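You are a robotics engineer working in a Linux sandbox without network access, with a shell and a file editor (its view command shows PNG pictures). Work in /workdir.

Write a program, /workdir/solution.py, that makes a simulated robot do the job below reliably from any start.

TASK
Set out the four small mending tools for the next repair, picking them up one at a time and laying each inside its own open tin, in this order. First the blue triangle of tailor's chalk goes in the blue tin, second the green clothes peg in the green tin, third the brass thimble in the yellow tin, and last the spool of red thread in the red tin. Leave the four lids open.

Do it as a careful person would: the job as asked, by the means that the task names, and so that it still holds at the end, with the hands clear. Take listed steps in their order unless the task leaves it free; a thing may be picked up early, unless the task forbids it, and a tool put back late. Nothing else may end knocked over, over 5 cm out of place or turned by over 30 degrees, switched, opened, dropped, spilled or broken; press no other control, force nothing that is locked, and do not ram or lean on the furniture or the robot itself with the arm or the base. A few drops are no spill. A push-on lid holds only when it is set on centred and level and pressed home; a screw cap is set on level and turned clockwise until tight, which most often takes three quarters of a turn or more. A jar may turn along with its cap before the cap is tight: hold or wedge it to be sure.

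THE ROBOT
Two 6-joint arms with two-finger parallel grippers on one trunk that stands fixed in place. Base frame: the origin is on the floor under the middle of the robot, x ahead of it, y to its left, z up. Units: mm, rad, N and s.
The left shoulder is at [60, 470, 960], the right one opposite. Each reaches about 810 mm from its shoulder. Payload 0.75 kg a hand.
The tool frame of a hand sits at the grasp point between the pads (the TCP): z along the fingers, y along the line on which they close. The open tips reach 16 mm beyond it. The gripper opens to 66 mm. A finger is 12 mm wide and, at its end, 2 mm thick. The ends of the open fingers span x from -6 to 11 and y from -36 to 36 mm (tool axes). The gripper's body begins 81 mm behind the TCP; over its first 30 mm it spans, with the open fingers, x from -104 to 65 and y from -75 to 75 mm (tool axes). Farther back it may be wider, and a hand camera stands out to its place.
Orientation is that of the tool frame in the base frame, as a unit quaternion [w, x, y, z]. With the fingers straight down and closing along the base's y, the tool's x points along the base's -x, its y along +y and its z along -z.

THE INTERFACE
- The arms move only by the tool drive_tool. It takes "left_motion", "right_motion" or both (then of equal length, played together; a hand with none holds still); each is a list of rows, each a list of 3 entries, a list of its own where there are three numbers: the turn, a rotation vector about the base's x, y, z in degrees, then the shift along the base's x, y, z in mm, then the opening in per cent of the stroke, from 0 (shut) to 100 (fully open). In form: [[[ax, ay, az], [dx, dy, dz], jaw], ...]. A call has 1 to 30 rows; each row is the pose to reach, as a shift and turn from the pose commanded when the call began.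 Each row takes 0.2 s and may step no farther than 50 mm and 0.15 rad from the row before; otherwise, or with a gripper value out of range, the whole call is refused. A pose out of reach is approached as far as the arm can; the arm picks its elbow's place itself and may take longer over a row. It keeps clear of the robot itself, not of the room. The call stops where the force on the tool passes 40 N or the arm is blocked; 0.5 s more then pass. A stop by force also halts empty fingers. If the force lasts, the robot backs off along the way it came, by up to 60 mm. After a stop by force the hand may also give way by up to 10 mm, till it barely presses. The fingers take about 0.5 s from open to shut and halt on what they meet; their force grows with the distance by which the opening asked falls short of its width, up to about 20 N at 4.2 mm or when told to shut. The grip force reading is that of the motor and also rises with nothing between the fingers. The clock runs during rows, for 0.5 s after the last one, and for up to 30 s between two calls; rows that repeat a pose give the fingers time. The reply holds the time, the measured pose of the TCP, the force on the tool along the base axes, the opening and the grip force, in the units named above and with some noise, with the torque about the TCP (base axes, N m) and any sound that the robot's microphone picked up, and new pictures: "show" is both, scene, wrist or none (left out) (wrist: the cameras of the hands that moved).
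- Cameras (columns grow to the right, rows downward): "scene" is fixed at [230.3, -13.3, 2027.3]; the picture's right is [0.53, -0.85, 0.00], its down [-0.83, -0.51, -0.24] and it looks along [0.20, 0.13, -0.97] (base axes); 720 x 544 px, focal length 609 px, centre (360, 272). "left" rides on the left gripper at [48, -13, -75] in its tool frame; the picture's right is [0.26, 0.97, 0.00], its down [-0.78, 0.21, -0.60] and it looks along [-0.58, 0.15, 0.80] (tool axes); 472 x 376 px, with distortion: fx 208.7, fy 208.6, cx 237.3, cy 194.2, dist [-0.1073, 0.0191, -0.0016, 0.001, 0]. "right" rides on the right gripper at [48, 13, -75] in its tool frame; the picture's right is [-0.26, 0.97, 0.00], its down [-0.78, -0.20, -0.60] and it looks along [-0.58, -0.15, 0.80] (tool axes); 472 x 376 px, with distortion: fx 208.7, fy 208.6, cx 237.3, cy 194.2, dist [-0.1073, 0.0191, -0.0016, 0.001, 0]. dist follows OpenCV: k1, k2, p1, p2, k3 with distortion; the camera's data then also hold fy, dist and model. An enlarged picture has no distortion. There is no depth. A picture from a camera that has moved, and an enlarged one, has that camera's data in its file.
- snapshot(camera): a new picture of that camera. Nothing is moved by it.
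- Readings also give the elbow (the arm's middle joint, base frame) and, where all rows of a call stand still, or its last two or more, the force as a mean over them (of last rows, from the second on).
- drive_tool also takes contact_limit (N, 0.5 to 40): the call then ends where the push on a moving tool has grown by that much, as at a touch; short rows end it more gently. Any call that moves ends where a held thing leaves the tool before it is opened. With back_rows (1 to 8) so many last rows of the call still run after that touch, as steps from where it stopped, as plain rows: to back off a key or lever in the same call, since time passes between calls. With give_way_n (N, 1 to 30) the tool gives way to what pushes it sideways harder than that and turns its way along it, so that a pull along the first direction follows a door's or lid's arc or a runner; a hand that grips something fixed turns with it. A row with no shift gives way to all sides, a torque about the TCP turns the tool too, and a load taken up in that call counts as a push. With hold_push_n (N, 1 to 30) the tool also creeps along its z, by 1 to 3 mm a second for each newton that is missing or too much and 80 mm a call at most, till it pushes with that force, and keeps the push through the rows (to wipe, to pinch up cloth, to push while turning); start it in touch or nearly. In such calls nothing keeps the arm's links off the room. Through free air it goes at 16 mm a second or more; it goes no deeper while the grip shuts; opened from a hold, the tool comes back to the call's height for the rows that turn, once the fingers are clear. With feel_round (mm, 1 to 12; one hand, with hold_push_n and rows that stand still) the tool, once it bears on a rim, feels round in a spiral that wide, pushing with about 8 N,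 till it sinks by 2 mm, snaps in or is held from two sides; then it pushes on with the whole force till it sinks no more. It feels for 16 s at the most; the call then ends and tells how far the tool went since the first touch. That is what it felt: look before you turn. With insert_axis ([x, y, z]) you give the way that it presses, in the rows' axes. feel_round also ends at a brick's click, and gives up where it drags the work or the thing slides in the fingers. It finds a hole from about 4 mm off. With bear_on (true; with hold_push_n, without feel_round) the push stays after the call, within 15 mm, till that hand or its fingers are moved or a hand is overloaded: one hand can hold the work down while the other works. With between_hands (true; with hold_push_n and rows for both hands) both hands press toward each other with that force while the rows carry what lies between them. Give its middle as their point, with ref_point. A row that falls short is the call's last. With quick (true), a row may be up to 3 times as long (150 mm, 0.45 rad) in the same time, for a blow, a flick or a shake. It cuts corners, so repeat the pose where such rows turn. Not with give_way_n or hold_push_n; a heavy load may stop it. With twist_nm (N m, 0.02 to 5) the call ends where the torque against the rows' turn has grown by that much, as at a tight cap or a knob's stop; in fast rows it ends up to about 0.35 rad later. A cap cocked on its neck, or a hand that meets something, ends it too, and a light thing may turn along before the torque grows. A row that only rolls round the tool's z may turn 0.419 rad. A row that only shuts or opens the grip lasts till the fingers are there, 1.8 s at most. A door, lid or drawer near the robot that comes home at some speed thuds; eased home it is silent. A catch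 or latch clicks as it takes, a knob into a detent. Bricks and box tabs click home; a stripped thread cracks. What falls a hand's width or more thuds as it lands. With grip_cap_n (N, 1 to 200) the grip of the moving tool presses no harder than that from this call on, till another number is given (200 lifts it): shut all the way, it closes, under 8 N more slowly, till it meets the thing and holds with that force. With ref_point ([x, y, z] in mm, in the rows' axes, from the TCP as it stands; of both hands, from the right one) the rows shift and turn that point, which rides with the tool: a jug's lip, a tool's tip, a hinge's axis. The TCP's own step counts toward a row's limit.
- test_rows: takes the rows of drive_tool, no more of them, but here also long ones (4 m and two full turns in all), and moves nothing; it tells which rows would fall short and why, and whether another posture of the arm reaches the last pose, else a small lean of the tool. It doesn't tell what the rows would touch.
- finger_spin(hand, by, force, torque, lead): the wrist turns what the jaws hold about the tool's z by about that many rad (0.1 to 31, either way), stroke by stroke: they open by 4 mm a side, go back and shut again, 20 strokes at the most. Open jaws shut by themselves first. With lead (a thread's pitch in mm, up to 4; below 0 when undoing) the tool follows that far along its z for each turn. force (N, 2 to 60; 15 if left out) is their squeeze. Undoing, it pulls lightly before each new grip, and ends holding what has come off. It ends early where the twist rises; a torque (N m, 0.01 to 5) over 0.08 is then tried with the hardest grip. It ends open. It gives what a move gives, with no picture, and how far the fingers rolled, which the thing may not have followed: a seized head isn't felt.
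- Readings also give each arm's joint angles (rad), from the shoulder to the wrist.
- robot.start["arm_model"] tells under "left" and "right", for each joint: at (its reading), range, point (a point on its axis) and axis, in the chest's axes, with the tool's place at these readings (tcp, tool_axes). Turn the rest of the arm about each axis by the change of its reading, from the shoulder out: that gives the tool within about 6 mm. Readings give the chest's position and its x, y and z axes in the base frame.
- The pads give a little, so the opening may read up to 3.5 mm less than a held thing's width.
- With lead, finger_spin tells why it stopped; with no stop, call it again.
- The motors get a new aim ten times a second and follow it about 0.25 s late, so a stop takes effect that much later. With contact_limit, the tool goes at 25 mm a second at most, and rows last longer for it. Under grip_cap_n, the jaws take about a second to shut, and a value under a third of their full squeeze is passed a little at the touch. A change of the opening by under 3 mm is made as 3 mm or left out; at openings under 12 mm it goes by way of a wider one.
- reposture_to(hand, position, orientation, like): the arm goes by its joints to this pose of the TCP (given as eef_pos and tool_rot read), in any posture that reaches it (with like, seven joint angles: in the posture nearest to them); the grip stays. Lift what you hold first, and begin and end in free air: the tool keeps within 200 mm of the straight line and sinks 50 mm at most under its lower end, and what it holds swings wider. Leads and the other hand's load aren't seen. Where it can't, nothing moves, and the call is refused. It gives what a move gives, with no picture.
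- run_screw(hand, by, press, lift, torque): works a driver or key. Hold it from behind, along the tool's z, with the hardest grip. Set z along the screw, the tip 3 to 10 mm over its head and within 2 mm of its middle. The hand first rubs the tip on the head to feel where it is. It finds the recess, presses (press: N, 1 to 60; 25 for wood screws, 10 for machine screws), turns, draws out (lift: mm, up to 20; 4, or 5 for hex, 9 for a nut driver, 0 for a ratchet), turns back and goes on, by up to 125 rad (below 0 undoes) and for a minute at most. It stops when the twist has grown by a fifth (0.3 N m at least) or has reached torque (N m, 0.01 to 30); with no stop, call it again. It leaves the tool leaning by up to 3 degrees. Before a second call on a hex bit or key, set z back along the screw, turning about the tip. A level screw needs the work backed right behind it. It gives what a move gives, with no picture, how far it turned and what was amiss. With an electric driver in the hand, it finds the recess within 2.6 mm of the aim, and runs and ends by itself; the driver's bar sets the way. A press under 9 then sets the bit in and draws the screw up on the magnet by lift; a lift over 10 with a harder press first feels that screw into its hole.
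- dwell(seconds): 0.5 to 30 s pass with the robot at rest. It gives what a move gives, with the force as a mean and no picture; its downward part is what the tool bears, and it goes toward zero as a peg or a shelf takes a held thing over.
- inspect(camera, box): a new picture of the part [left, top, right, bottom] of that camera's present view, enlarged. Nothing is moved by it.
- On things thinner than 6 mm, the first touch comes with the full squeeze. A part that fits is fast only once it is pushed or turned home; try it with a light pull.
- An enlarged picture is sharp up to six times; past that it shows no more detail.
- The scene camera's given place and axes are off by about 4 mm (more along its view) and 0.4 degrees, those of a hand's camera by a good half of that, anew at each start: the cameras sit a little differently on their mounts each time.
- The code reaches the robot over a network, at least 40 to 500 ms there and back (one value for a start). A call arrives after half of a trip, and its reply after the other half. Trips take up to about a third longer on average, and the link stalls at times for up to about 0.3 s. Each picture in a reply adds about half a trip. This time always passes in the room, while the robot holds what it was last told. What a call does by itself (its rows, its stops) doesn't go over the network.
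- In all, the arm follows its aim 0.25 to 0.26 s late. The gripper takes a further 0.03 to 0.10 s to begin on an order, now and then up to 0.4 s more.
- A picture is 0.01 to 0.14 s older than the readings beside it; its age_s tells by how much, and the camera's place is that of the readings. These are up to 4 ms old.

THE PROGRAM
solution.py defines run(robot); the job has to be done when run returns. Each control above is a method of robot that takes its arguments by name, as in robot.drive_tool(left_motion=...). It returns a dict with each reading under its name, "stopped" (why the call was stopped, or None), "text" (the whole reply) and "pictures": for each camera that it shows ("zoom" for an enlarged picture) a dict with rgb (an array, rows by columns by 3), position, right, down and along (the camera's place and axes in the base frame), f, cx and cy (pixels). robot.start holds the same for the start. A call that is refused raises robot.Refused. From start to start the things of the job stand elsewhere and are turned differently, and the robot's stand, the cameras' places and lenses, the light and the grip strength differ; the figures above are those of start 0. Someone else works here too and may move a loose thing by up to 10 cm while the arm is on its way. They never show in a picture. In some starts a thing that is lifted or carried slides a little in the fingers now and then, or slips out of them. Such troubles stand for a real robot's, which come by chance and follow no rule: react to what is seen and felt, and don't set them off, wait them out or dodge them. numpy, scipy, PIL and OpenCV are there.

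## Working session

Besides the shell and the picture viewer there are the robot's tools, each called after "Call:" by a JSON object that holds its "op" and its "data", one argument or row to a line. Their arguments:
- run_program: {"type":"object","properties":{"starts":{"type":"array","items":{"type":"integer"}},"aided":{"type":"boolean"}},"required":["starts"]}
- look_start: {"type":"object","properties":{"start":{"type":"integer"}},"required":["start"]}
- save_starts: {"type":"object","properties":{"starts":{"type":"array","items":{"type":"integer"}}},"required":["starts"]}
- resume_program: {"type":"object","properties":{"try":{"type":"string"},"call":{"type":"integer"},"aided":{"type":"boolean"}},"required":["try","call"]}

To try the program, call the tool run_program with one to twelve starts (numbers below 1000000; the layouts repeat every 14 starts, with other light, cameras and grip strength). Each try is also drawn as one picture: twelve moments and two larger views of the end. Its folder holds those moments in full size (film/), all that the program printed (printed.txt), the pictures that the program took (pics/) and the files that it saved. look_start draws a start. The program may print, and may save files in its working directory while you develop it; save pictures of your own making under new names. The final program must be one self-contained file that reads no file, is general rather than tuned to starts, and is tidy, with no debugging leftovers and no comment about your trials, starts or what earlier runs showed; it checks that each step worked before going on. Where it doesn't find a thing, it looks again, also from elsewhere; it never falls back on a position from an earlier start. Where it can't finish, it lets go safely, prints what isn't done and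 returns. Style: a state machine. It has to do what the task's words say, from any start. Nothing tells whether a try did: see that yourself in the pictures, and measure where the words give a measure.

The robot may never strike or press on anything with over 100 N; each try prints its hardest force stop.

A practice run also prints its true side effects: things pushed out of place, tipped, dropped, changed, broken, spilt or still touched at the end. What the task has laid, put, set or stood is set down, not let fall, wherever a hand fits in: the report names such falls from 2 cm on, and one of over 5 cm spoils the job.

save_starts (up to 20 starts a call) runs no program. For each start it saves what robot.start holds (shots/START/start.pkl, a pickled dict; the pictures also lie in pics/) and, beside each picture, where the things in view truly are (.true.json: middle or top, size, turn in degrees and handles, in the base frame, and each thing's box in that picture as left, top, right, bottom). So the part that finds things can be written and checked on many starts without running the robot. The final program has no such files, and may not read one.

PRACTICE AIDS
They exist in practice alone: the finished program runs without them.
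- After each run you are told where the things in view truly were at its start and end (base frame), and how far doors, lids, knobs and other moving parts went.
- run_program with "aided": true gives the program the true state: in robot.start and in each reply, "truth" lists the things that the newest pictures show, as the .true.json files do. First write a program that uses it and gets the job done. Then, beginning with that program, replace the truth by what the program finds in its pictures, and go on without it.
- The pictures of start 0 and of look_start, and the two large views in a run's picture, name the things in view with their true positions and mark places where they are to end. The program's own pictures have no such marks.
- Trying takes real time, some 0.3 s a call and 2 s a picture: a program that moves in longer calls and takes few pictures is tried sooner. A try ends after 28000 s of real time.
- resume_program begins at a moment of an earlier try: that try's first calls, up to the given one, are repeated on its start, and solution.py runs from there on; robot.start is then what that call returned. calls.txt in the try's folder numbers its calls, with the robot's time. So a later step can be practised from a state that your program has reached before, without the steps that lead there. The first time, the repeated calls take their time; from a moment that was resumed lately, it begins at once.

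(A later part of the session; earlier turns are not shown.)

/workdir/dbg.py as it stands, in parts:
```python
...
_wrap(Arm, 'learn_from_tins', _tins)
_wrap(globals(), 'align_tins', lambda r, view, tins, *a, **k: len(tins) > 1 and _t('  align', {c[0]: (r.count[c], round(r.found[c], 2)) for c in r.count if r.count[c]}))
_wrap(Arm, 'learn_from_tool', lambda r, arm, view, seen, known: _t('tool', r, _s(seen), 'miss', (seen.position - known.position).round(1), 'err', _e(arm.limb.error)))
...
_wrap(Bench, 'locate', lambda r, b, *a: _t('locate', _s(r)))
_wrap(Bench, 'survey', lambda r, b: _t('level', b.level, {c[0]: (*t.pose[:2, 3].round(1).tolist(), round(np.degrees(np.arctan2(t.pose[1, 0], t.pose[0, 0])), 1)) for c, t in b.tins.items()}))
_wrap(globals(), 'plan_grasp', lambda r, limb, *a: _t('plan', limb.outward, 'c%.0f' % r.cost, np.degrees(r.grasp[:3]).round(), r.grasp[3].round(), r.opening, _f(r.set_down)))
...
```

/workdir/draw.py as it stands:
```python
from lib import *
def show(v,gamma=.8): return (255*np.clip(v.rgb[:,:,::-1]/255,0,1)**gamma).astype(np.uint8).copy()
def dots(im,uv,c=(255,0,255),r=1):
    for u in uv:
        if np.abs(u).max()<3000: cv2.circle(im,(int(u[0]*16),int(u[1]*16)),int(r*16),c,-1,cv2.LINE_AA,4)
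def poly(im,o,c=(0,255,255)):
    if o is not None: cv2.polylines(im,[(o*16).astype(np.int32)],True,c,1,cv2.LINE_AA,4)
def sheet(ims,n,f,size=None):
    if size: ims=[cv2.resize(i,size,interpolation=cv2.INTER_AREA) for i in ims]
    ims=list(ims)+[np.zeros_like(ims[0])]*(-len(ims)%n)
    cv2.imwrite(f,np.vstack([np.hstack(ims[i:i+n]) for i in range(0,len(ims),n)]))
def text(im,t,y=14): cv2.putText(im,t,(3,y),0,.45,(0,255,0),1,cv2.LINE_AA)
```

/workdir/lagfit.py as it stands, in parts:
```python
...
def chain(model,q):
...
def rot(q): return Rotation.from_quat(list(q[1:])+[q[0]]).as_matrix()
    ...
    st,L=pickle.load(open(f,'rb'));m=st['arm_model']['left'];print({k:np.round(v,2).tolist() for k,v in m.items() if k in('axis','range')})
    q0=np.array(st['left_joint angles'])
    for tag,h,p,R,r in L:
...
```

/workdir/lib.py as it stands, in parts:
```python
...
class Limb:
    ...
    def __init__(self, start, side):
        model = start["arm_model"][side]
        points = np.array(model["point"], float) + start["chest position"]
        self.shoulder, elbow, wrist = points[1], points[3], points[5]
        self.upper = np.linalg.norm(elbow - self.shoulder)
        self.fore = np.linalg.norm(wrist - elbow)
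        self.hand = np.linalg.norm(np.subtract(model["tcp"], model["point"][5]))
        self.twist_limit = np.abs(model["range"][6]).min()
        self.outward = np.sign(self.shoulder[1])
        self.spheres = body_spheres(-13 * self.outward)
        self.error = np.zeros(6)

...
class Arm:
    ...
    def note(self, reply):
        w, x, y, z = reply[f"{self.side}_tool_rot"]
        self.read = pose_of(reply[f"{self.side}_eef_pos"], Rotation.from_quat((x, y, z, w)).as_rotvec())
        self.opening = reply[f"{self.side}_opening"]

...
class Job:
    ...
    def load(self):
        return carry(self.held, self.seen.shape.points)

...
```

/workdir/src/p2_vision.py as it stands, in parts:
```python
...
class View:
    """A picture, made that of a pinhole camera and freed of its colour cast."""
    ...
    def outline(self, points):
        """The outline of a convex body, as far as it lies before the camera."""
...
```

```bash
cd /workdir; ls runs/006_start3 runs/006_start3/pics | head -30; du -sh runs/006_start3; head -110 runs/006_start3/trace.txt | cut -c1-210
```

```text
runs/006_start3:
calls.txt
film
film.png
log.pkl
pics
printed.txt
solution.py
trace.txt

runs/006_start3/pics:
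000_left.json
000_left.png
000_right.json
000_right.png
000_scene.json
000_scene.png
004_scene.json
004_scene.png
005_zoom.json
005_zoom.png
008_left.json
008_left.png
012_left.json
012_left.png
021_left.json
021_left.png
030_left.json
030_left.png
038_left.json
46M	runs/006_start3
  1 l t4 16 [-0.6, -0.3, -0.0] [14.7, 448.9, -4.4] -> [276.7, 557.5, 1168.5] F [-8.9, -5.0, -10.9] o 66.0 
  2 r t8 15 [0.6, -0.3, -0.1] [19.6, -438.5, -5.6] -> [278.2, -559.4, 1171.3] F [-9.3, 5.1, -10.6] o 66.0 
  3 snapshot {'camera': 'scene'}
level 920.8324095418814 {'b': (431.3, 253.3, np.float64(-0.1)), 'g': (430.9, 92.9, np.float64(0.0)), 'y': (430.6, -66.7, np.float64(-0.2)), 'r': (430.1, -226.8, np.float64(-0.3))}
  4 inspect {'camera': 'scene', 'box': [292, 378, 422, 476]}
locate blue#0 (294.6 254.2 920.8) y41 m0.92
plan 1.0 c14 [270.  11.   0.] 0.0 61.0 [437.7 265.7 -0.3 y183.8 l8.7,-10.1]
plan -1.0 c1195 [330.  43.  -8.] 0.0 61.0 [428.8 209.7 45.2 y236.0 l48.5,-36.6]
== SURVEY -> APPROACH
  5 l t17 13 [1.5, -0.3, 0.0] [-24.1, -303.2, -116.2] -> [257.0, 259.3, 1054.4] F [8.2, -7.1, 6.9] o 66.0 
  6 snapshot {'camera': 'left'}
  align {'b': (145, np.float64(0.94)), 'g': (9, np.float64(1.0))}
tins ['blue'] err [-2.3 -4.1 -4.2 | -0.1 0.9 0.9] sd [1.0 3.4 2.5 | 0.6 0.6 0.8] mount [ 3.  -2.  -1.6] at [251.5 255.5 1033.0 y1.0 l1.2,1.1]
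tool True blue#0 (294.1 253.1 920.8) y40 m0.90 miss [-0.6 -1.1  0. ] err [-2.2 -3.4 -4.2 | -0.2 0.9 0.8]
sight blue#0 (294.1 253.5 920.8) y39 m0.90 in hand [-44.4 -12.  110.2]
  7 l t22 20 [13.6, 5.1, -134.0] [28.8, -1.5, -23.0] -> [284.9, 258.6, 1035.0] F [1.3, -1.4, 7.4] o 60.9 
  8 l t23 1 [1.4, 0.4, -6.6] [1.5, 0.3, -1.2] -> [285.9, 259.3, 1034.0] F [-1.3, 0.9, 5.0] o 60.9 
  9 snapshot {'camera': 'left'}
  align {'b': (41, np.float64(1.0)), 'g': (32, np.float64(0.97))}
tins ['blue', 'green'] err [-4.7 -3.3 -3.7 | -0.6 1.9 0.8] sd [2.5 3.0 2.4 | 1.0 0.8 0.6] mount [ 3.  -2.  -1.7] at [287.4 258.3 1014.8 y-140.2 l6.7,-5.9]
tool True blue#0 (293.9 253.4 920.8) y41 m0.90 miss [-0.7 -0.9  0. ] err [-4.7 -3.0 -3.8 | -0.7 1.9 0.8]
sight blue#0 (293.9 253.6 920.8) y40 m0.90 in hand [-12.4   3.6  91.9]
  10 l t24 2 [0.5, -2.0, 0.3] [1.1, -0.3, -12.2] -> [288.5, 258.1, 1022.2] F [1.6, -1.7, 7.7] o 60.9 
  11 l t25 2 [-0.1, -0.8, 0.5] [0.6, -0.8, -12.1] -> [288.9, 256.8, 1010.5] F [3.0, -1.1, 8.8] o 60.9 
  12 l t26 2 [0.2, 0.2, -0.2] [0.2, 0.5, -12.0] -> [289.2, 257.6, 999.1] F [-0.3, -2.9, 8.1] o 60.9 
  13 l t27 2 [-0.2, 0.2, 0.3] [-0.1, -0.3, -12.0] -> [289.1, 257.6, 987.1] F [0.5, -2.2, 6.9] o 60.9 
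  14 l t28 2 [-0.1, 0.1, 0.4] [0.0, -0.3, -12.0] -> [288.8, 257.2, 975.1] F [0.1, -3.3, 7.5] o 60.9 
  15 l t29 2 [0.1, -0.2, -0.1] [0.3, 0.1, -12.0] -> [289.2, 257.3, 962.9] F [0.7, -2.1, 8.1] o 60.9 
  16 l t30 1 [0.3, -0.4, -0.2] [-0.1, 0.0, -4.9] -> [290.8, 258.1, 957.9] F [1.8, -0.3, 6.9] o 60.9 
== APPROACH -> GRIP
  17 snapshot {'camera': 'left'}
  align {'b': (15, 0.0), 'g': (8, 0.0)}
tins [] err [-4.7 -3.0 -3.8 | -0.7 1.9 0.8] sd [2.8 3.2 2.8 | 1.2 1.0 1.0] mount [ 3.  -2.  -1.7] at [293.1 257.8 939.3 y-139.2 l7.7,-8.9]
tool True blue#0 (294.1 253.4 920.8) y40 m0.94 miss [-0.5 -0.9  0. ] err [-4.4 -2.5 -4.1 | -0.8 1.9 0.7]
sight blue#0 (294.4 253.8 920.8) y40 m0.95 in hand [-5.6 -2.5 16.4]
  18 l t31 1 [0.0, -0.0, 0.0] [-3.2, 0.5, 0.0] -> [287.8, 258.4, 955.4] F [3.4, -3.6, 6.7] o 60.9 
  19 l t32 1 [-0.5, 0.0, -0.9] [1.5, -1.2, -8.0] -> [287.7, 257.1, 949.7] F [0.7, -2.1, 6.6] o 60.9 
  20 l t33 1 [0.0, 0.3, -0.1] [1.6, 0.1, -2.5] -> [288.3, 256.4, 947.6] F [-1.3, -0.9, 5.6] o 60.9 
  21 l t34 1 [0.0, 0.1, 0.1] [0.4, 0.3, -2.5] -> [288.5, 256.4, 944.9] F [-0.6, -1.5, 6.4] o 60.9 
  22 l t35 1 [0.1, 0.2, 0.2] [0.6, 0.6, -2.5] -> [288.8, 257.3, 941.7] F [-2.0, 0.1, 4.4] o 60.9 
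  23 l t35 1 [-0.3, -0.3, 0.3] [0.5, -0.1, -2.5] -> [290.1, 256.9, 941.4] F [0.1, -4.0, 14.1] o 61.2 
  24 l t36 1 [-0.0, 0.0, 0.0] [0.0, 0.0, 2.7] -> [290.1, 256.9, 941.4] F [-2.4, -0.6, 8.9] o 61.2 
touched; off by [0.7 -0.3 0.1 y-0.1 l-0.1,0.1]
touch err [-4.4 -2.5 -4.3 | -0.8 1.9 0.7]
  25 snapshot {'camera': 'left'}
  align {'b': (13, 0.0), 'g': (5, 0.0)}
tins [] err [-4.4 -2.5 -4.3 | -0.8 1.9 0.7] sd [2.1 2.2 1.1 | 1.2 1.0 1.0] mount [ 3.  -2.  -1.9] at [292.8 256.9 922.0 y-140.1 l7.2,-8.6]
tool True blue#0 (295.0 253.5 920.8) y40 m0.96 miss [ 0.4 -0.7  0. ] err [-4.6 -2.2 -4.3 | -0.8 1.9 0.7]
sight blue#0 (294.9 253.8 920.8) y40 m0.96 in hand [-0.5 -2.5  0.1]
  26 l t38 3 [0.0, 0.0, 0.0] [0.0, 0.0, 0.0] -> [290.4, 257.1, 941.4] F [-3.6, 3.1, 5.9] o 37.1 
== GRIP -> LIFT
  27 l t39 2 [-0.0, 0.0, -0.0] [-0.0, 0.0, 17.0] -> [288.5, 260.4, 946.8] F [-2.6, 1.9, -9.2] o 37.1 
  28 l t40 2 [-1.5, -1.0, 0.0] [1.9, -3.3, 11.6] -> [290.8, 256.4, 956.5] F [0.5, -0.5, -9.5] o 37.1 
  29 l t42 8 [-0.3, -0.2, -0.0] [-0.4, 0.7, 61.2] -> [291.6, 256.1, 1017.2] F [-0.3, -0.3, -10.0] o 37.1 
== LIFT -> CARRY
  30 l t44 6 [9.6, 3.7, -35.7] [37.8, 6.8, 14.1] -> [327.8, 261.3, 1039.7] F [-10.1, 9.8, -7.7] o 37.1 
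  31 snapshot {'camera': 'left'}
held shift [-0.3  0.   1.4] turn [ 0.  -1.9 -0. ] m0.96
  32 l t46 4 [-1.9, -0.0, -1.5] [100.0, 1.1, -7.9] -> [425.7, 262.8, 1031.5] F [-14.4, 8.7, -5.2] o 37.1 
== CARRY -> SET_DOWN
  33 snapshot {'camera': 'left'}
  align {'b': (72, np.float64(0.78)), 'g': (27, np.float64(0.81))}
tins ['blue', 'green'] err [-4.7 -3.0 -5.8 | -0.9 1.5 0.9] sd [0.5 1.0 0.7 | 0.8 0.6 0.2] mount [ 3.  -2.  -1.9] at [429.0 259.1 1010.4 y-177.5 l5.4,-10.2]
  34 l t48 2 [-0.2, -0.1, -0.4] [2.1, 1.0, -12.0] -> [432.2, 262.5, 1025.3] F [2.3, -3.2, 7.2] o 37.1 
  35 l t48 1 [0.6, 0.8, 0.0] [-2.7, -1.1, -9.2] -> [430.0, 264.2, 1014.9] F [3.4, -1.7, 7.8] o 37.1 
  36 snapshot {'camera': 'left'}
  align {'b': (69, np.float64(0.94)), 'g': (18, np.float64(0.94))}
tins ['blue'] err [-5.0 -3.3 -5.6 | -0.8 1.6 1.0] sd [0.3 0.7 0.5 | 0.6 0.5 0.2] mount [ 3.  -2.  -1.9] at [432.6 260.0 993.7 y-177.7 l5.3,-10.4]
  37 l t49 1 [-0.1, 0.0, -0.0] [-1.2, -0.0, -10.0] -> [428.1, 263.7, 1004.8] F [3.4, -2.0, 7.6] o 37.1 
  38 l t50 1 [-0.1, -0.0, 0.3] [2.5, -2.2, -10.0] -> [429.3, 261.3, 994.3] F [2.1, -2.9, 7.2] o 37.1 
  39 l t51 1 [0.1, -0.2, 0.8] [2.2, 0.2, -10.0] -> [432.1, 259.8, 984.5] F [2.9, -2.2, 7.2] o 37.1 
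  40 l t52 1 [-0.0, -0.0, -0.2] [0.4, 1.9, -10.0] -> [432.9, 260.8, 974.0] F [1.5, -3.2, 5.9] o 37.1 
  41 l t53 1 [-0.2, 0.2, 0.1] [0.6, 1.2, -8.4] -> [434.0, 263.0, 965.9] F [2.5, -2.4, 7.2] o 37.1 
  42 l t54 1 [-0.2, 0.2, 0.1] [2.0, -0.2, -8.0] -> [435.4, 262.9, 958.7] F [2.8, -2.5, 7.2] o 37.1 
  43 l t54 1 [-0.2, 0.2, 0.1] [0.8, -0.1, -2.0] -> [436.1, 263.0, 956.7] F [2.3, -2.2, 7.0] o 37.1 
  44 l t55 1 [0.0, 0.1, -0.0] [0.0, -0.1, -2.5] -> [436.1, 263.4, 954.8] F [1.7, -2.3, 6.6] o 37.1 
  45 l t56 1 [-0.1, 0.0, -0.1] [0.1, -0.6, -2.5] -> [435.8, 263.4, 953.5] F [1.8, -3.6, 7.1] o 37.1 
  46 l t57 1 [-0.0, -0.1, -0.1] [0.4, -0.6, -2.5] -> [436.3, 263.2, 950.1] F [1.4, -1.5, 6.6] o 37.1 
  47 l t58 1 [-0.0, -0.2, 0.0] [-0.1, -0.4, -2.5] -> [436.9, 262.6, 948.1] F [2.3, -1.1, 8.4] o 37.1 
  48 l t59 1 [-0.0, -0.2, -0.2] [-0.7, 0.2, -2.5] -> [437.4, 262.4, 947.1] F [7.0, -5.9, 15.9] o 37.1 
  49 l t60 1 [0.1, 0.2, -0.1] [-1.2, 0.4, -2.5] -> [437.5, 262.4, 946.9] F [9.3, -6.1, 17.6] o 37.1 
  50 l t60 1 [-0.0, 0.0, -0.0] [-0.0, -0.0, 4.3] -> [437.4, 262.3, 946.9] F [2.4, -0.3, 9.1] o 37.1 
touched; off by [1.4 -0.6 -4.3 y0.1 l-0.3,-0.6]
== SET_DOWN -> RELEASE
  51 l t63 3 [0.0, 0.0, 0.0] [0.0, 0.0, 0.0] -> [438.0, 263.2, 947.5] F [-0.5, 0.1, 1.7] o 47.9 
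  52 l t64 1 [0.0, -0.0, 0.0] [-0.0, 0.0, 8.0] -> [435.9, 264.3, 947.5] F [-1.9, 3.5, -2.2] o 48.3 
  53 l t64 1 [-0.4, -0.6, -0.3] [2.1, -1.1, 8.0] -> [435.1, 263.9, 950.6] F [-7.8, 5.8, -7.5] o 48.3 
  54 l t65 1 [-0.6, -1.1, 0.0] [2.9, -0.7, 4.9] -> [437.3, 262.5, 953.6] F [-5.8, 5.0, -7.0] o 48.3 
  55 l t68 10 [-0.1, -2.3, 1.6] [-1.5, -0.4, 67.0] -> [440.0, 261.8, 1013.1] F [-0.6, 2.1, -9.8] o 48.3 
  56 l t69 1 [-0.3, -0.3, -0.1] [-4.2, 0.3, 7.5] -> [436.6, 262.3, 1022.0] F [2.1, -1.2, -7.9] o 48.3 
  57 snapshot {'camera': 'left'}
  58 l t74 20 [-18.8, 1.1, 116.1] [-98.5, 199.8, 139.9] -> [342.2, 459.3, 1176.0] F [15.0, -1.3, 11.0] o 48.3 
  59 l t76 8 [-1.6, -0.8, 58.6] [-51.7, 103.0, 10.1] -> [291.7, 563.3, 1186.8] F [9.3, 2.4, 5.8] o 48.3 
  60 inspect {'camera': 'scene', 'box': [203, 395, 350, 506]}
== RELEASE -> SURVEY
  61 snapshot {'camera': 'scene'}
level 920.8324095418814 {'b': (430.7, 252.1, np.float64(-0.4)), 'g': (430.9, 92.9, np.float64(0.0)), 'y': (430.6, -66.7, np.float64(-0.2)), 'r': (430.1, -226.7, np.float64(-0.3))}
  62 inspect {'camera': 'scene', 'box': [263, 283, 388, 378]}
locate green#0 (301.5 88.5 920.8) y6 m0.88
plan 1.0 c20 [-90.  13.  -0.] 12.0 39.0 [443.0 99.2 -0.2 y-177.4 l8.4,-13.5]
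plan -1.0 c73 [-90.  22.   8.] 12.0 39.0 [442.9 115.4 8.3 y-168.8 l28.4,-25.8]
== SURVEY -> APPROACH
  63 l t84 19 [-1.3, -3.2, 0.2] [-27.7, -471.8, -128.8] -> [259.2, 88.2, 1049.9] F [10.7, -20.6, 7.6] o 66.0 
  64 snapshot {'camera': 'left'}
  align {'b': (79, np.float64(0.85)), 'g': (136, np.float64(0.98)), 'y': (18, np.float64(1.0))}
tins ['blue', 'green'] err [-1.5 -2.6 -4.3 | -0.1 0.7 0.8] sd [0.8 2.1 2.2 | 0.3 0.5 0.5] mount [ 3.  -2.  -1.7] at [255.0 86.4 1028.6 y0.5 l3.5,-0.8]
tool True green#0 (304.9 88.3 920.8) y6 m0.88 miss [ 3.4 -0.2  0. ] err [-1.8 -2.4 -4.0 | -0.1 0.8 0.7]
sight green#0 (305.1 88.5 920.8) y6 m0.87 in hand [-36.9  -5.1 110.2]
  65 l t89 20 [14.1, 1.5, -133.3] [40.1, 0.8, -15.4] -> [295.8, 93.0, 1042.6] F [-2.9, 6.7, -0.2] o 39.1 
  66 l t91 6 [8.4, -1.7, -39.3] [12.7, 2.7, -4.8] -> [311.1, 94.5, 1041.9] F [3.3, -4.2, 7.5] o 39.1 
```

View /workdir/runs/006_start3/film.png

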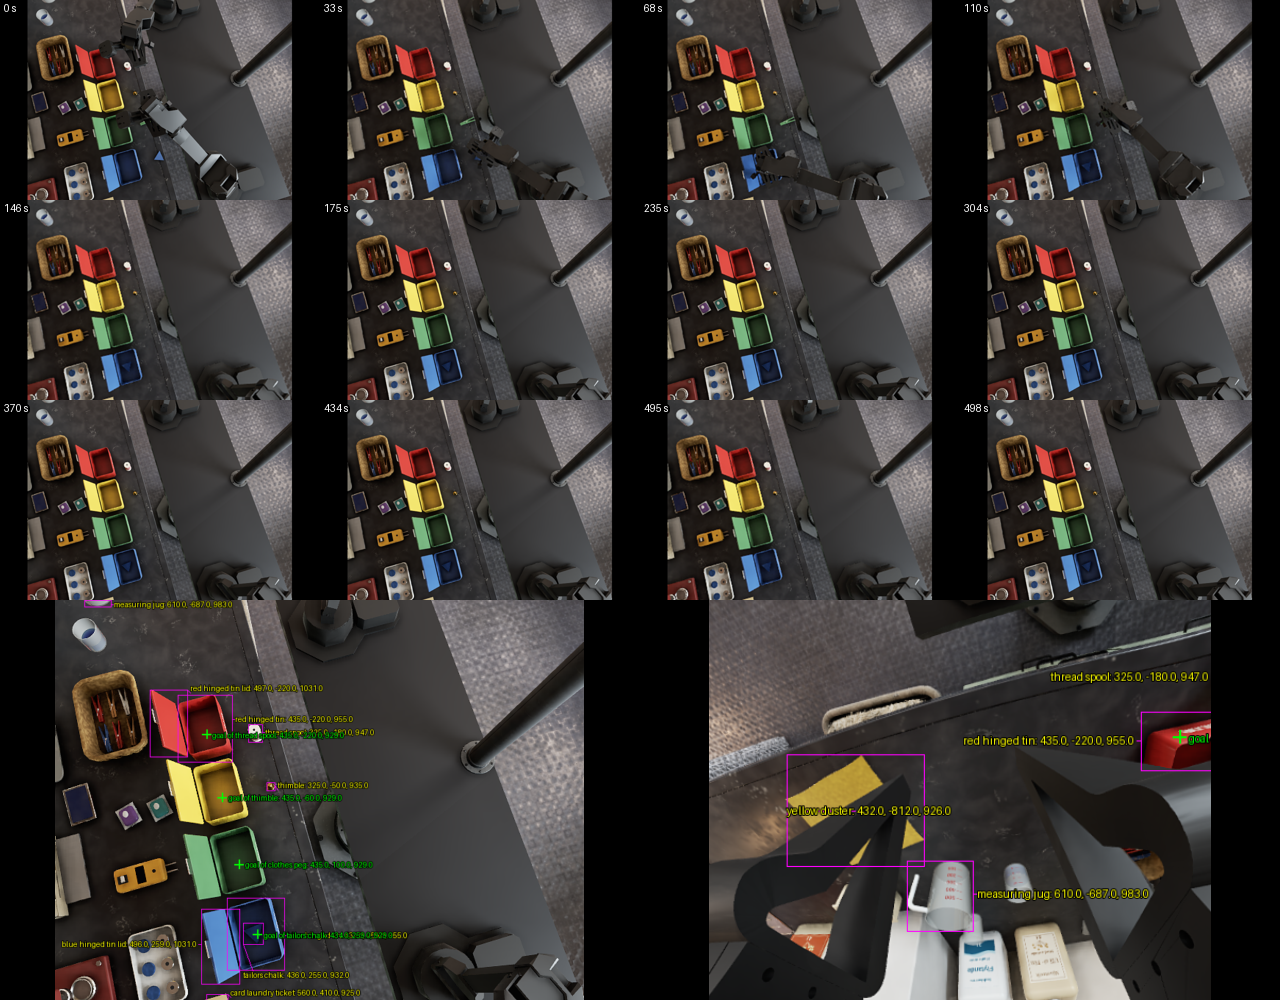

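```bash
cd /workdir && cat > ov.py <<'E'
# python3 ov.py RUN n1 n2 ... : overlays -> v/ov.png
import sys,pickle,glob
from draw import *
def loadrun(r):
    d=glob.glob(f'/workdir/runs/{r}*')[0]
    log,notes=pickle.load(open(d+'/log.pkl','rb'))
    return log,notes
def pic(log,n):
    p=dict(list(log[n][2]['pictures'].values())[0]);p['rgb']=cv2.imdecode(p['rgb'],1);return p
COL=dict(tins=(0,255,255),fingers=(255,128,0),tool=(255,0,255),prior=(0,0,255))
if __name__=='__main__':
    log,notes=loadrun(sys.argv[1]);ims=[];plain='-p' in sys.argv
    ns=[int(a) for a in sys.argv[2:] if a[0]!='-']
    for n in ns:
        v=View(pic(log,n));im=show(v,.7)
        for m,kind,pose,bodies in notes:
            if m==n and not plain:
                v.pose=pose
                for b in bodies: poly(im,v.outline(b),COL[kind])
        im=cv2.resize(im,(550,438),interpolation=cv2.INTER_AREA);text(im,str(n));ims.append(im)
    sheet(ims,min(3,len(ims)),'v/ov.png')
E
sed -i 's/round(r.found\[c\], 2)/round(float(r.found[c]), 2)/; s/round(np.degrees(np.arctan2(t.pose\[1, 0\], t.pose\[0, 0\])), 1)/round(float(np.degrees(np.arctan2(t.pose[1, 0], t.pose[0, 0]))), 1)/' dbg.py
sed -n '111,175p' runs/006_start3/trace.txt | cut -c1-190 | sed 's/np.float64//g'; python3 ov.py 006 6 9 17 25 31 33 36 57 60
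```

```text
  67 l t92 2 [-2.7, -1.7, -1.3] [0.8, -3.0, -12.7] -> [313.0, 89.8, 1015.3] F [9.8, -17.9, 5.6] o 39.1 
  68 l t93 2 [-1.7, -0.7, 0.4] [-1.1, 1.7, 13.9] -> [311.1, 91.4, 1026.9] F [9.2, -16.6, 3.5] o 39.1 
  69 snapshot {'camera': 'left'}
  align {'b': (1, (0.0)), 'g': (41, (0.98)), 'y': (39, (1.0))}
tins ['green', 'yellow'] err [-4.3 -2.7 -3.8 | -0.3 2.0 0.9] sd [0.9 1.8 1.7 | 0.8 0.5 0.3] mount [ 3.  -2.  -1.5] at [314.9 87.1 1008.1 y-174.2 l1.1,-12.0]
tool True green#0 (301.2 87.3 920.8) y6 m0.90 miss [-0.3 -1.2  0. ] err [-4.4 -2.4 -3.7 | -0.3 2.0 0.9]
sight green#0 (301.1 87.5 920.8) y6 m0.90 in hand [-19.6  -1.7  84.3]
  70 l t94 2 [0.3, -1.4, 0.1] [-2.1, 1.2, -12.2] -> [308.7, 93.9, 1015.8] F [10.6, -19.1, 5.5] o 39.1 
  71 l t95 2 [-0.1, -0.0, -0.6] [1.5, -3.5, -12.0] -> [309.7, 91.2, 1009.9] F [5.7, -13.1, 4.4] o 39.1 
  72 l t96 2 [0.8, 0.5, 0.0] [0.5, -0.8, -11.9] -> [309.6, 91.2, 1004.3] F [2.9, -7.3, 6.1] o 39.1 
  73 l t97 2 [0.9, 0.6, 0.4] [0.6, -0.8, -11.9] -> [309.9, 90.2, 995.2] F [0.5, 0.3, 4.6] o 39.1 
  74 l t98 2 [0.4, 0.2, 0.2] [0.3, 0.2, -12.0] -> [309.7, 90.4, 984.7] F [0.2, -4.1, 7.3] o 39.1 
  75 l t99 2 [0.0, -0.2, -0.1] [0.5, 0.0, -12.0] -> [310.5, 90.9, 971.8] F [1.4, -2.8, 7.2] o 39.1 
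  76 l t100 1 [-0.2, 0.1, -0.2] [-0.3, -0.5, -11.0] -> [310.3, 90.6, 959.7] F [2.4, -4.7, 6.7] o 39.1 
== APPROACH -> GRIP
  77 snapshot {'camera': 'left'}
  align {'g': (12, 0.0), 'y': (9, 0.0)}
tins [] err [-4.4 -2.4 -3.7 | -0.3 2.0 0.9] sd [2.1 2.5 2.4 | 1.1 0.8 0.8] mount [ 3.  -2.  -1.3] at [314.5 86.5 940.7 y-173.9 l1.4,-13.4]
tool True green#0 (301.8 87.6 920.8) y6 m0.94 miss [ 0.4 -0.9  0. ] err [-4.6 -1.9 -3.6 | -0.4 2.0 0.9]
sight green#0 (301.7 88.1 920.8) y6 m0.94 in hand [-4.8 -2.4 18.2]
  78 l t101 1 [0.1, 0.0, -0.1] [-0.4, 1.5, -8.0] -> [309.4, 91.3, 952.7] F [0.7, -5.0, 6.8] o 39.1 
  79 l t102 1 [0.1, 0.1, 0.1] [1.6, -0.7, -6.0] -> [310.8, 90.4, 945.7] F [0.2, -2.4, 6.6] o 39.1 
  80 l t103 1 [-0.0, -0.1, 0.1] [0.1, 0.1, -2.5] -> [310.5, 90.8, 943.7] F [0.3, -4.3, 6.2] o 39.1 
  81 l t104 1 [-0.1, -0.1, 0.3] [0.5, -0.2, -2.5] -> [311.3, 91.1, 941.0] F [-2.1, 2.4, 6.6] o 38.8 
  82 l t105 1 [-0.3, -0.0, -0.2] [-0.3, -0.5, -2.5] -> [311.5, 90.7, 940.9] F [-1.5, -2.8, 12.4] o 38.1 
  83 l t106 1 [0.0, 0.0, -0.0] [-0.0, 0.0, 2.9] -> [311.5, 90.6, 940.9] F [1.7, -5.3, 12.0] o 38.1 
touched; off by [0.5 0.0 0.2 y-0.0 l0.1,0.0]
touch err [-4.6 -2.0 -3.9 | -0.4 2.0 0.9]
  84 snapshot {'camera': 'left'}
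  align {'g': (9, 0.0), 'y': (3, 0.0)}
tins [] err [-4.6 -2.0 -3.9 | -0.4 2.0 0.9] sd [1.8 2.0 1.0 | 1.1 0.9 0.8] mount [ 3.  -2.  -1.2] at [315.3 87.3 922.2 y-174.1 l1.5,-13.4]
tool True green#0 (301.6 87.9 920.8) y6 m0.93 miss [ 0.1 -0.6  0. ] err [-4.6 -1.7 -3.9 | -0.4 1.9 0.9]
sight green#0 (301.5 88.1 920.8) y6 m0.93 in hand [-1.6 -2.  -0.2]
  85 l t107 3 [0.0, 0.0, 0.0] [0.0, 0.0, 0.0] -> [312.2, 90.1, 940.8] F [0.5, -4.7, 8.7] o 11.6 
== GRIP -> LIFT
  86 l t108 2 [0.0, -0.0, -0.0] [0.0, 0.0, 20.0] -> [310.4, 93.5, 946.6] F [-3.9, 6.8, -7.0] o 11.6 
  87 l t109 2 [-1.5, -0.6, -0.1] [1.8, -3.4, 14.2] -> [312.3, 89.4, 953.4] F [-0.6, 2.1, -10.1] o 11.6 
  88 l t110 1 [-0.8, -0.5, -0.1] [-0.1, 0.7, 7.4] -> [312.0, 88.7, 961.6] F [-0.1, 0.3, -8.4] o 11.6 
  89 l t112 8 [0.1, 0.0, 0.0] [0.2, 1.4, 55.7] -> [313.9, 87.8, 1016.6] F [-1.2, 2.4, -10.5] o 11.6 
== LIFT -> CARRY
  90 l t114 2 [7.0, 0.4, -4.5] [27.2, 13.1, 12.1] -> [338.5, 100.6, 1046.1] F [-9.9, 17.3, -9.9] o 11.6 
  91 l t115 2 [2.3, 0.2, -0.0] [2.6, 0.3, -17.4] -> [342.3, 101.4, 1035.6] F [1.5, -3.3, 7.6] o 11.6 
  92 snapshot {'camera': 'left'}
held shift [-1.3 -0.   4.1] turn [-0.   1.2 -0. ] m0.90
  93 l t117 4 [-5.5, -1.6, -1.5] [98.9, 0.7, -1.7] -> [439.4, 102.9, 1024.5] F [-15.5, 16.9, -7.7] o 11.6 
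  94 l t118 1 [-1.5, -0.2, 0.5] [3.0, -2.9, 9.3] -> [444.5, 99.8, 1033.7] F [-17.2, 18.5, -9.5] o 11.6 
== CARRY -> SET_DOWN
  95 snapshot {'camera': 'left'}
  align {'b': (52, (0.79)), 'g': (63, (0.68)), 'y': (51, (0.82)), 'r': (7, (0.71))}
tins ['blue', 'green', 'yellow'] err [-4.8 -2.9 -4.7 | -0.2 1.4 0.9] sd [0.2 0.4 0.4 | 0.2 0.3 0.1] mount [ 3.  -2.  -1.2] at [448.7 94.8 1014.5 y-179.8 l0.4,-16.2]
  96 l t119 1 [-0.0, -0.0, 0.0] [-3.2, 3.7, -0.0] -> [443.6, 100.9, 1027.8] F [11.0, -14.4, 8.0] o 11.6 
  97 l t119 1 [-0.0, 0.3, 0.1] [0.0, 0.2, -6.6] -> [442.8, 101.6, 1016.9] F [14.9, -17.9, 7.7] o 11.6 
  98 snapshot {'camera': 'left'}
  align {'b': (46, (0.76)), 'g': (62, (0.79)), 'y': (34, (0.94))}
tins ['blue', 'green', 'yellow'] err [-4.7 -3.0 -4.6 | -0.3 1.3 1.0] sd [0.2 0.3 0.3 | 0.2 0.3 0.1] mount [ 3.  -2.  -1.2] at [446.7 96.8 997.1 y-179.8 l1.1,-15.5]
  99 l t120 1 [-0.5, -0.6, -0.3] [-1.4, 1.9, -10.1] -> [441.7, 103.5, 1001.2] F [17.3, -21.2, 5.4] o 11.6 
  100 l t121 1 [-0.7, 0.8, -0.2] [0.6, -1.8, -9.9] -> [441.5, 101.3, 995.2] F [15.9, -20.1, 6.1] o 11.6 
  101 l t122 1 [0.2, 0.1, 0.1] [0.7, 0.3, -10.0] -> [442.1, 102.5, 986.8] F [6.5, -7.6, -0.8] o 11.6 
  102 l t123 1 [0.4, -0.1, 0.0] [0.0, -1.0, -10.0] -> [443.5, 103.9, 982.1] F [11.5, -13.1, 5.7] o 11.6 
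  103 l t124 1 [0.1, 0.3, -0.1] [-1.4, -2.4, -10.0] -> [443.0, 101.8, 979.7] F [6.5, -6.0, 6.4] o 11.6 
!! set_down the hand met something in the tin
  104 l t125 2 [0.0, -0.0, -0.0] [-0.0, 0.0, 20.0] -> [441.2, 103.1, 989.6] F [-8.8, 11.3, -9.0] o 11.6 
  105 l t126 1 [-0.6, -0.6, -0.1] [1.8, -1.3, 10.1] -> [441.6, 101.9, 995.2] F [-4.8, 6.3, -7.4] o 11.6 
  106 l t127 1 [-0.4, -0.4, 0.2] [1.4, -0.1, 4.5] -> [443.6, 99.6, 1003.0] F [-8.9, 11.4, -8.6] o 11.6 
  107 l t128 1 [0.3, 0.2, 0.2] [-0.6, 2.2, -3.3] -> [443.6, 99.5, 1002.7] F [10.8, -13.6, 6.9] o 11.6 
```

View /workdir/v/ov.png

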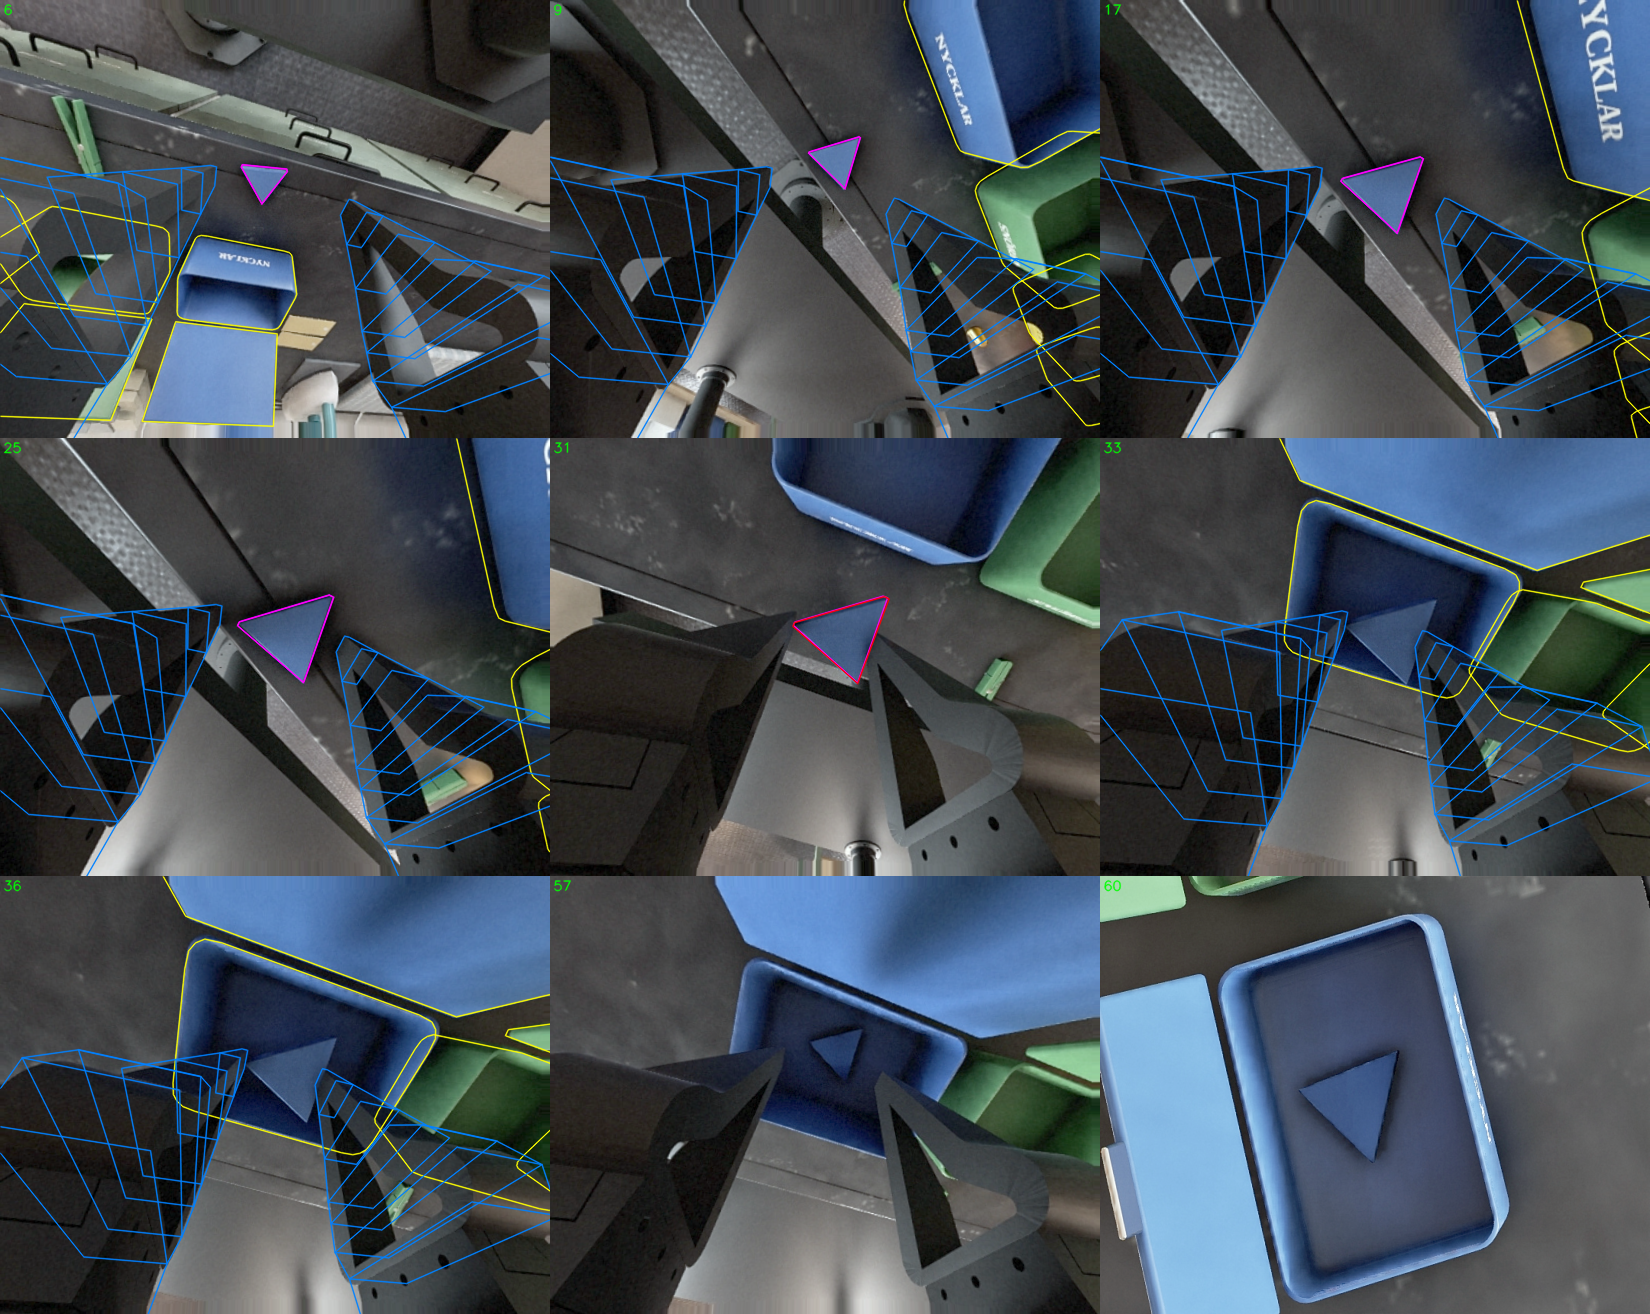

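```bash
cd /workdir && cat > lagfit2.py <<'E'
import sys
from ov import loadrun
from lagfit import chain,rot
from lib import *
import matplotlib; matplotlib.use('Agg'); import matplotlib.pyplot as plt
def data(run):
    log,_=loadrun(run);st=log[0][2];out={}
    for h in('left','right'):
        m=st['arm_model'][h];p=np.array(st[h+'_eef_pos']);R=rot(st[h+'_tool_rot']);q0=np.array(st[h+'_joint angles']);D=[]
        for n,(name,kw,r) in enumerate(log):
            if h+'_motion' not in kw: continue
            if r['stopped']: break
            row=kw[h+'_motion'][-1];p=p+row[1];R=Rotation.from_rotvec(np.radians(row[0])).as_matrix()@R
            q=np.array(r[h+'_joint angles']);J=np.delete(chain(m,q)[1],2,1)
            e=np.r_[p-r[h+'_eef_pos'],Rotation.from_matrix(R@rot(r[h+'_tool_rot']).T).as_rotvec()]
            lag=np.linalg.solve(J,e)
            for _ in range(2): lag=np.linalg.solve(np.delete(chain(m,q+np.insert(lag,2,0)/2)[1],2,1),e)
            tau=J.T@np.r_[np.array(r[h+'_force'])/1000,r[h+'_moment']]
            D.append(np.r_[n,np.delete(q-q0,2),lag,tau,len(kw[h+'_motion']),np.hypot(*(np.array(r[h+'_eef_pos'])[:2]-(60,470 if h=='left' else -470)))]);q0=q
        out[h]=np.array(D)
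    return out
if __name__=='__main__':
    D=data(sys.argv[1]);fig,ax=plt.subplots(4,6,figsize=(18,10))
    for i,h in enumerate(D):
        d=D[h]
        if len(d)<5: continue
        for j in range(6):
            ax[2*i,j].scatter(d[:,7+j]*1000,d[:,13+j],c=d[:,20],s=8);ax[2*i,j].set_title(f'{h} j{j} torque vs lag')
            ax[2*i+1,j].scatter(np.clip(d[:,1+j]*1000,-20,20),d[:,13+j],c=d[:,20],s=8);ax[2*i+1,j].set_title('torque vs dq')
    plt.tight_layout();plt.savefig('v/lag.png',dpi=80)
E
python3 lagfit2.py 006 && echo ok
```

```text
Traceback (most recent call last):
  File "/workdir/lagfit2.py", line 5, in <module>
    import matplotlib; matplotlib.use('Agg'); import matplotlib.pyplot as plt
    ^^^^^^^^^^^^^^^^^
ModuleNotFoundError: No module named 'matplotlib'
```

View /workdir/v/lag.png

```text
The path /workdir/v/lag.png does not exist. Please provide a valid path.
```

```bash
cd /workdir && cat >> draw.py <<'E'
def scatter(x,y,c=None,title='',size=(290,230)):
    im=np.full((size[1],size[0],3),255,np.uint8);x=np.asarray(x,float);y=np.asarray(y,float)
    lo=np.array([x.min(),y.min()]);hi=np.array([x.max(),y.max()])+1e-9
    P=lambda a,b:(int(8+(a-lo[0])/(hi[0]-lo[0])*(size[0]-16)),int(size[1]-16-(b-lo[1])/(hi[1]-lo[1])*(size[1]-34)))
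    cv2.line(im,P(lo[0],0),P(hi[0],0),(200,200,200));cv2.line(im,P(0,lo[1]),P(0,hi[1]),(200,200,200))
    c=np.zeros(len(x)) if c is None else (c-c.min())/(np.ptp(c)+1e-9)
    for a,b,k in zip(x,y,c): cv2.circle(im,P(a,b),2,(int(255*(1-k)),0,int(255*k)),-1)
    cv2.putText(im,'%s y %.2f..%.2f'%(title,lo[1],hi[1]),(2,11),0,.42,(0,0,0),1,cv2.LINE_AA);cv2.putText(im,'x %.1f..%.1f'%(lo[0],hi[0]),(2,size[1]-3),0,.42,(0,0,0),1,cv2.LINE_AA)
    return im
E
python3 - <<'E'
s=open('/workdir/lagfit2.py').read()
s=s.replace("import matplotlib; matplotlib.use('Agg'); import matplotlib.pyplot as plt","from draw import *")
s=s[:s.index("if __name__")]+'''if __name__=='__main__':
    D=data(sys.argv[1]);ims=[]
    for h,d in D.items():
        if len(d)<5: continue
        ims+=[scatter(d[:,7+j]*1000,d[:,13+j],d[:,20],f'{h} {j} tau/lag') for j in range(6)]
        ims+=[scatter(np.clip(d[:,1+j]*1000,-20,20),d[:,13+j],d[:,20],'tau/dq') for j in range(6)]
    sheet(ims,6,'v/lag.png')
'''
open('/workdir/lagfit2.py','w').write(s)
E
python3 lagfit2.py 006 && echo ok
```

```text
ok
```

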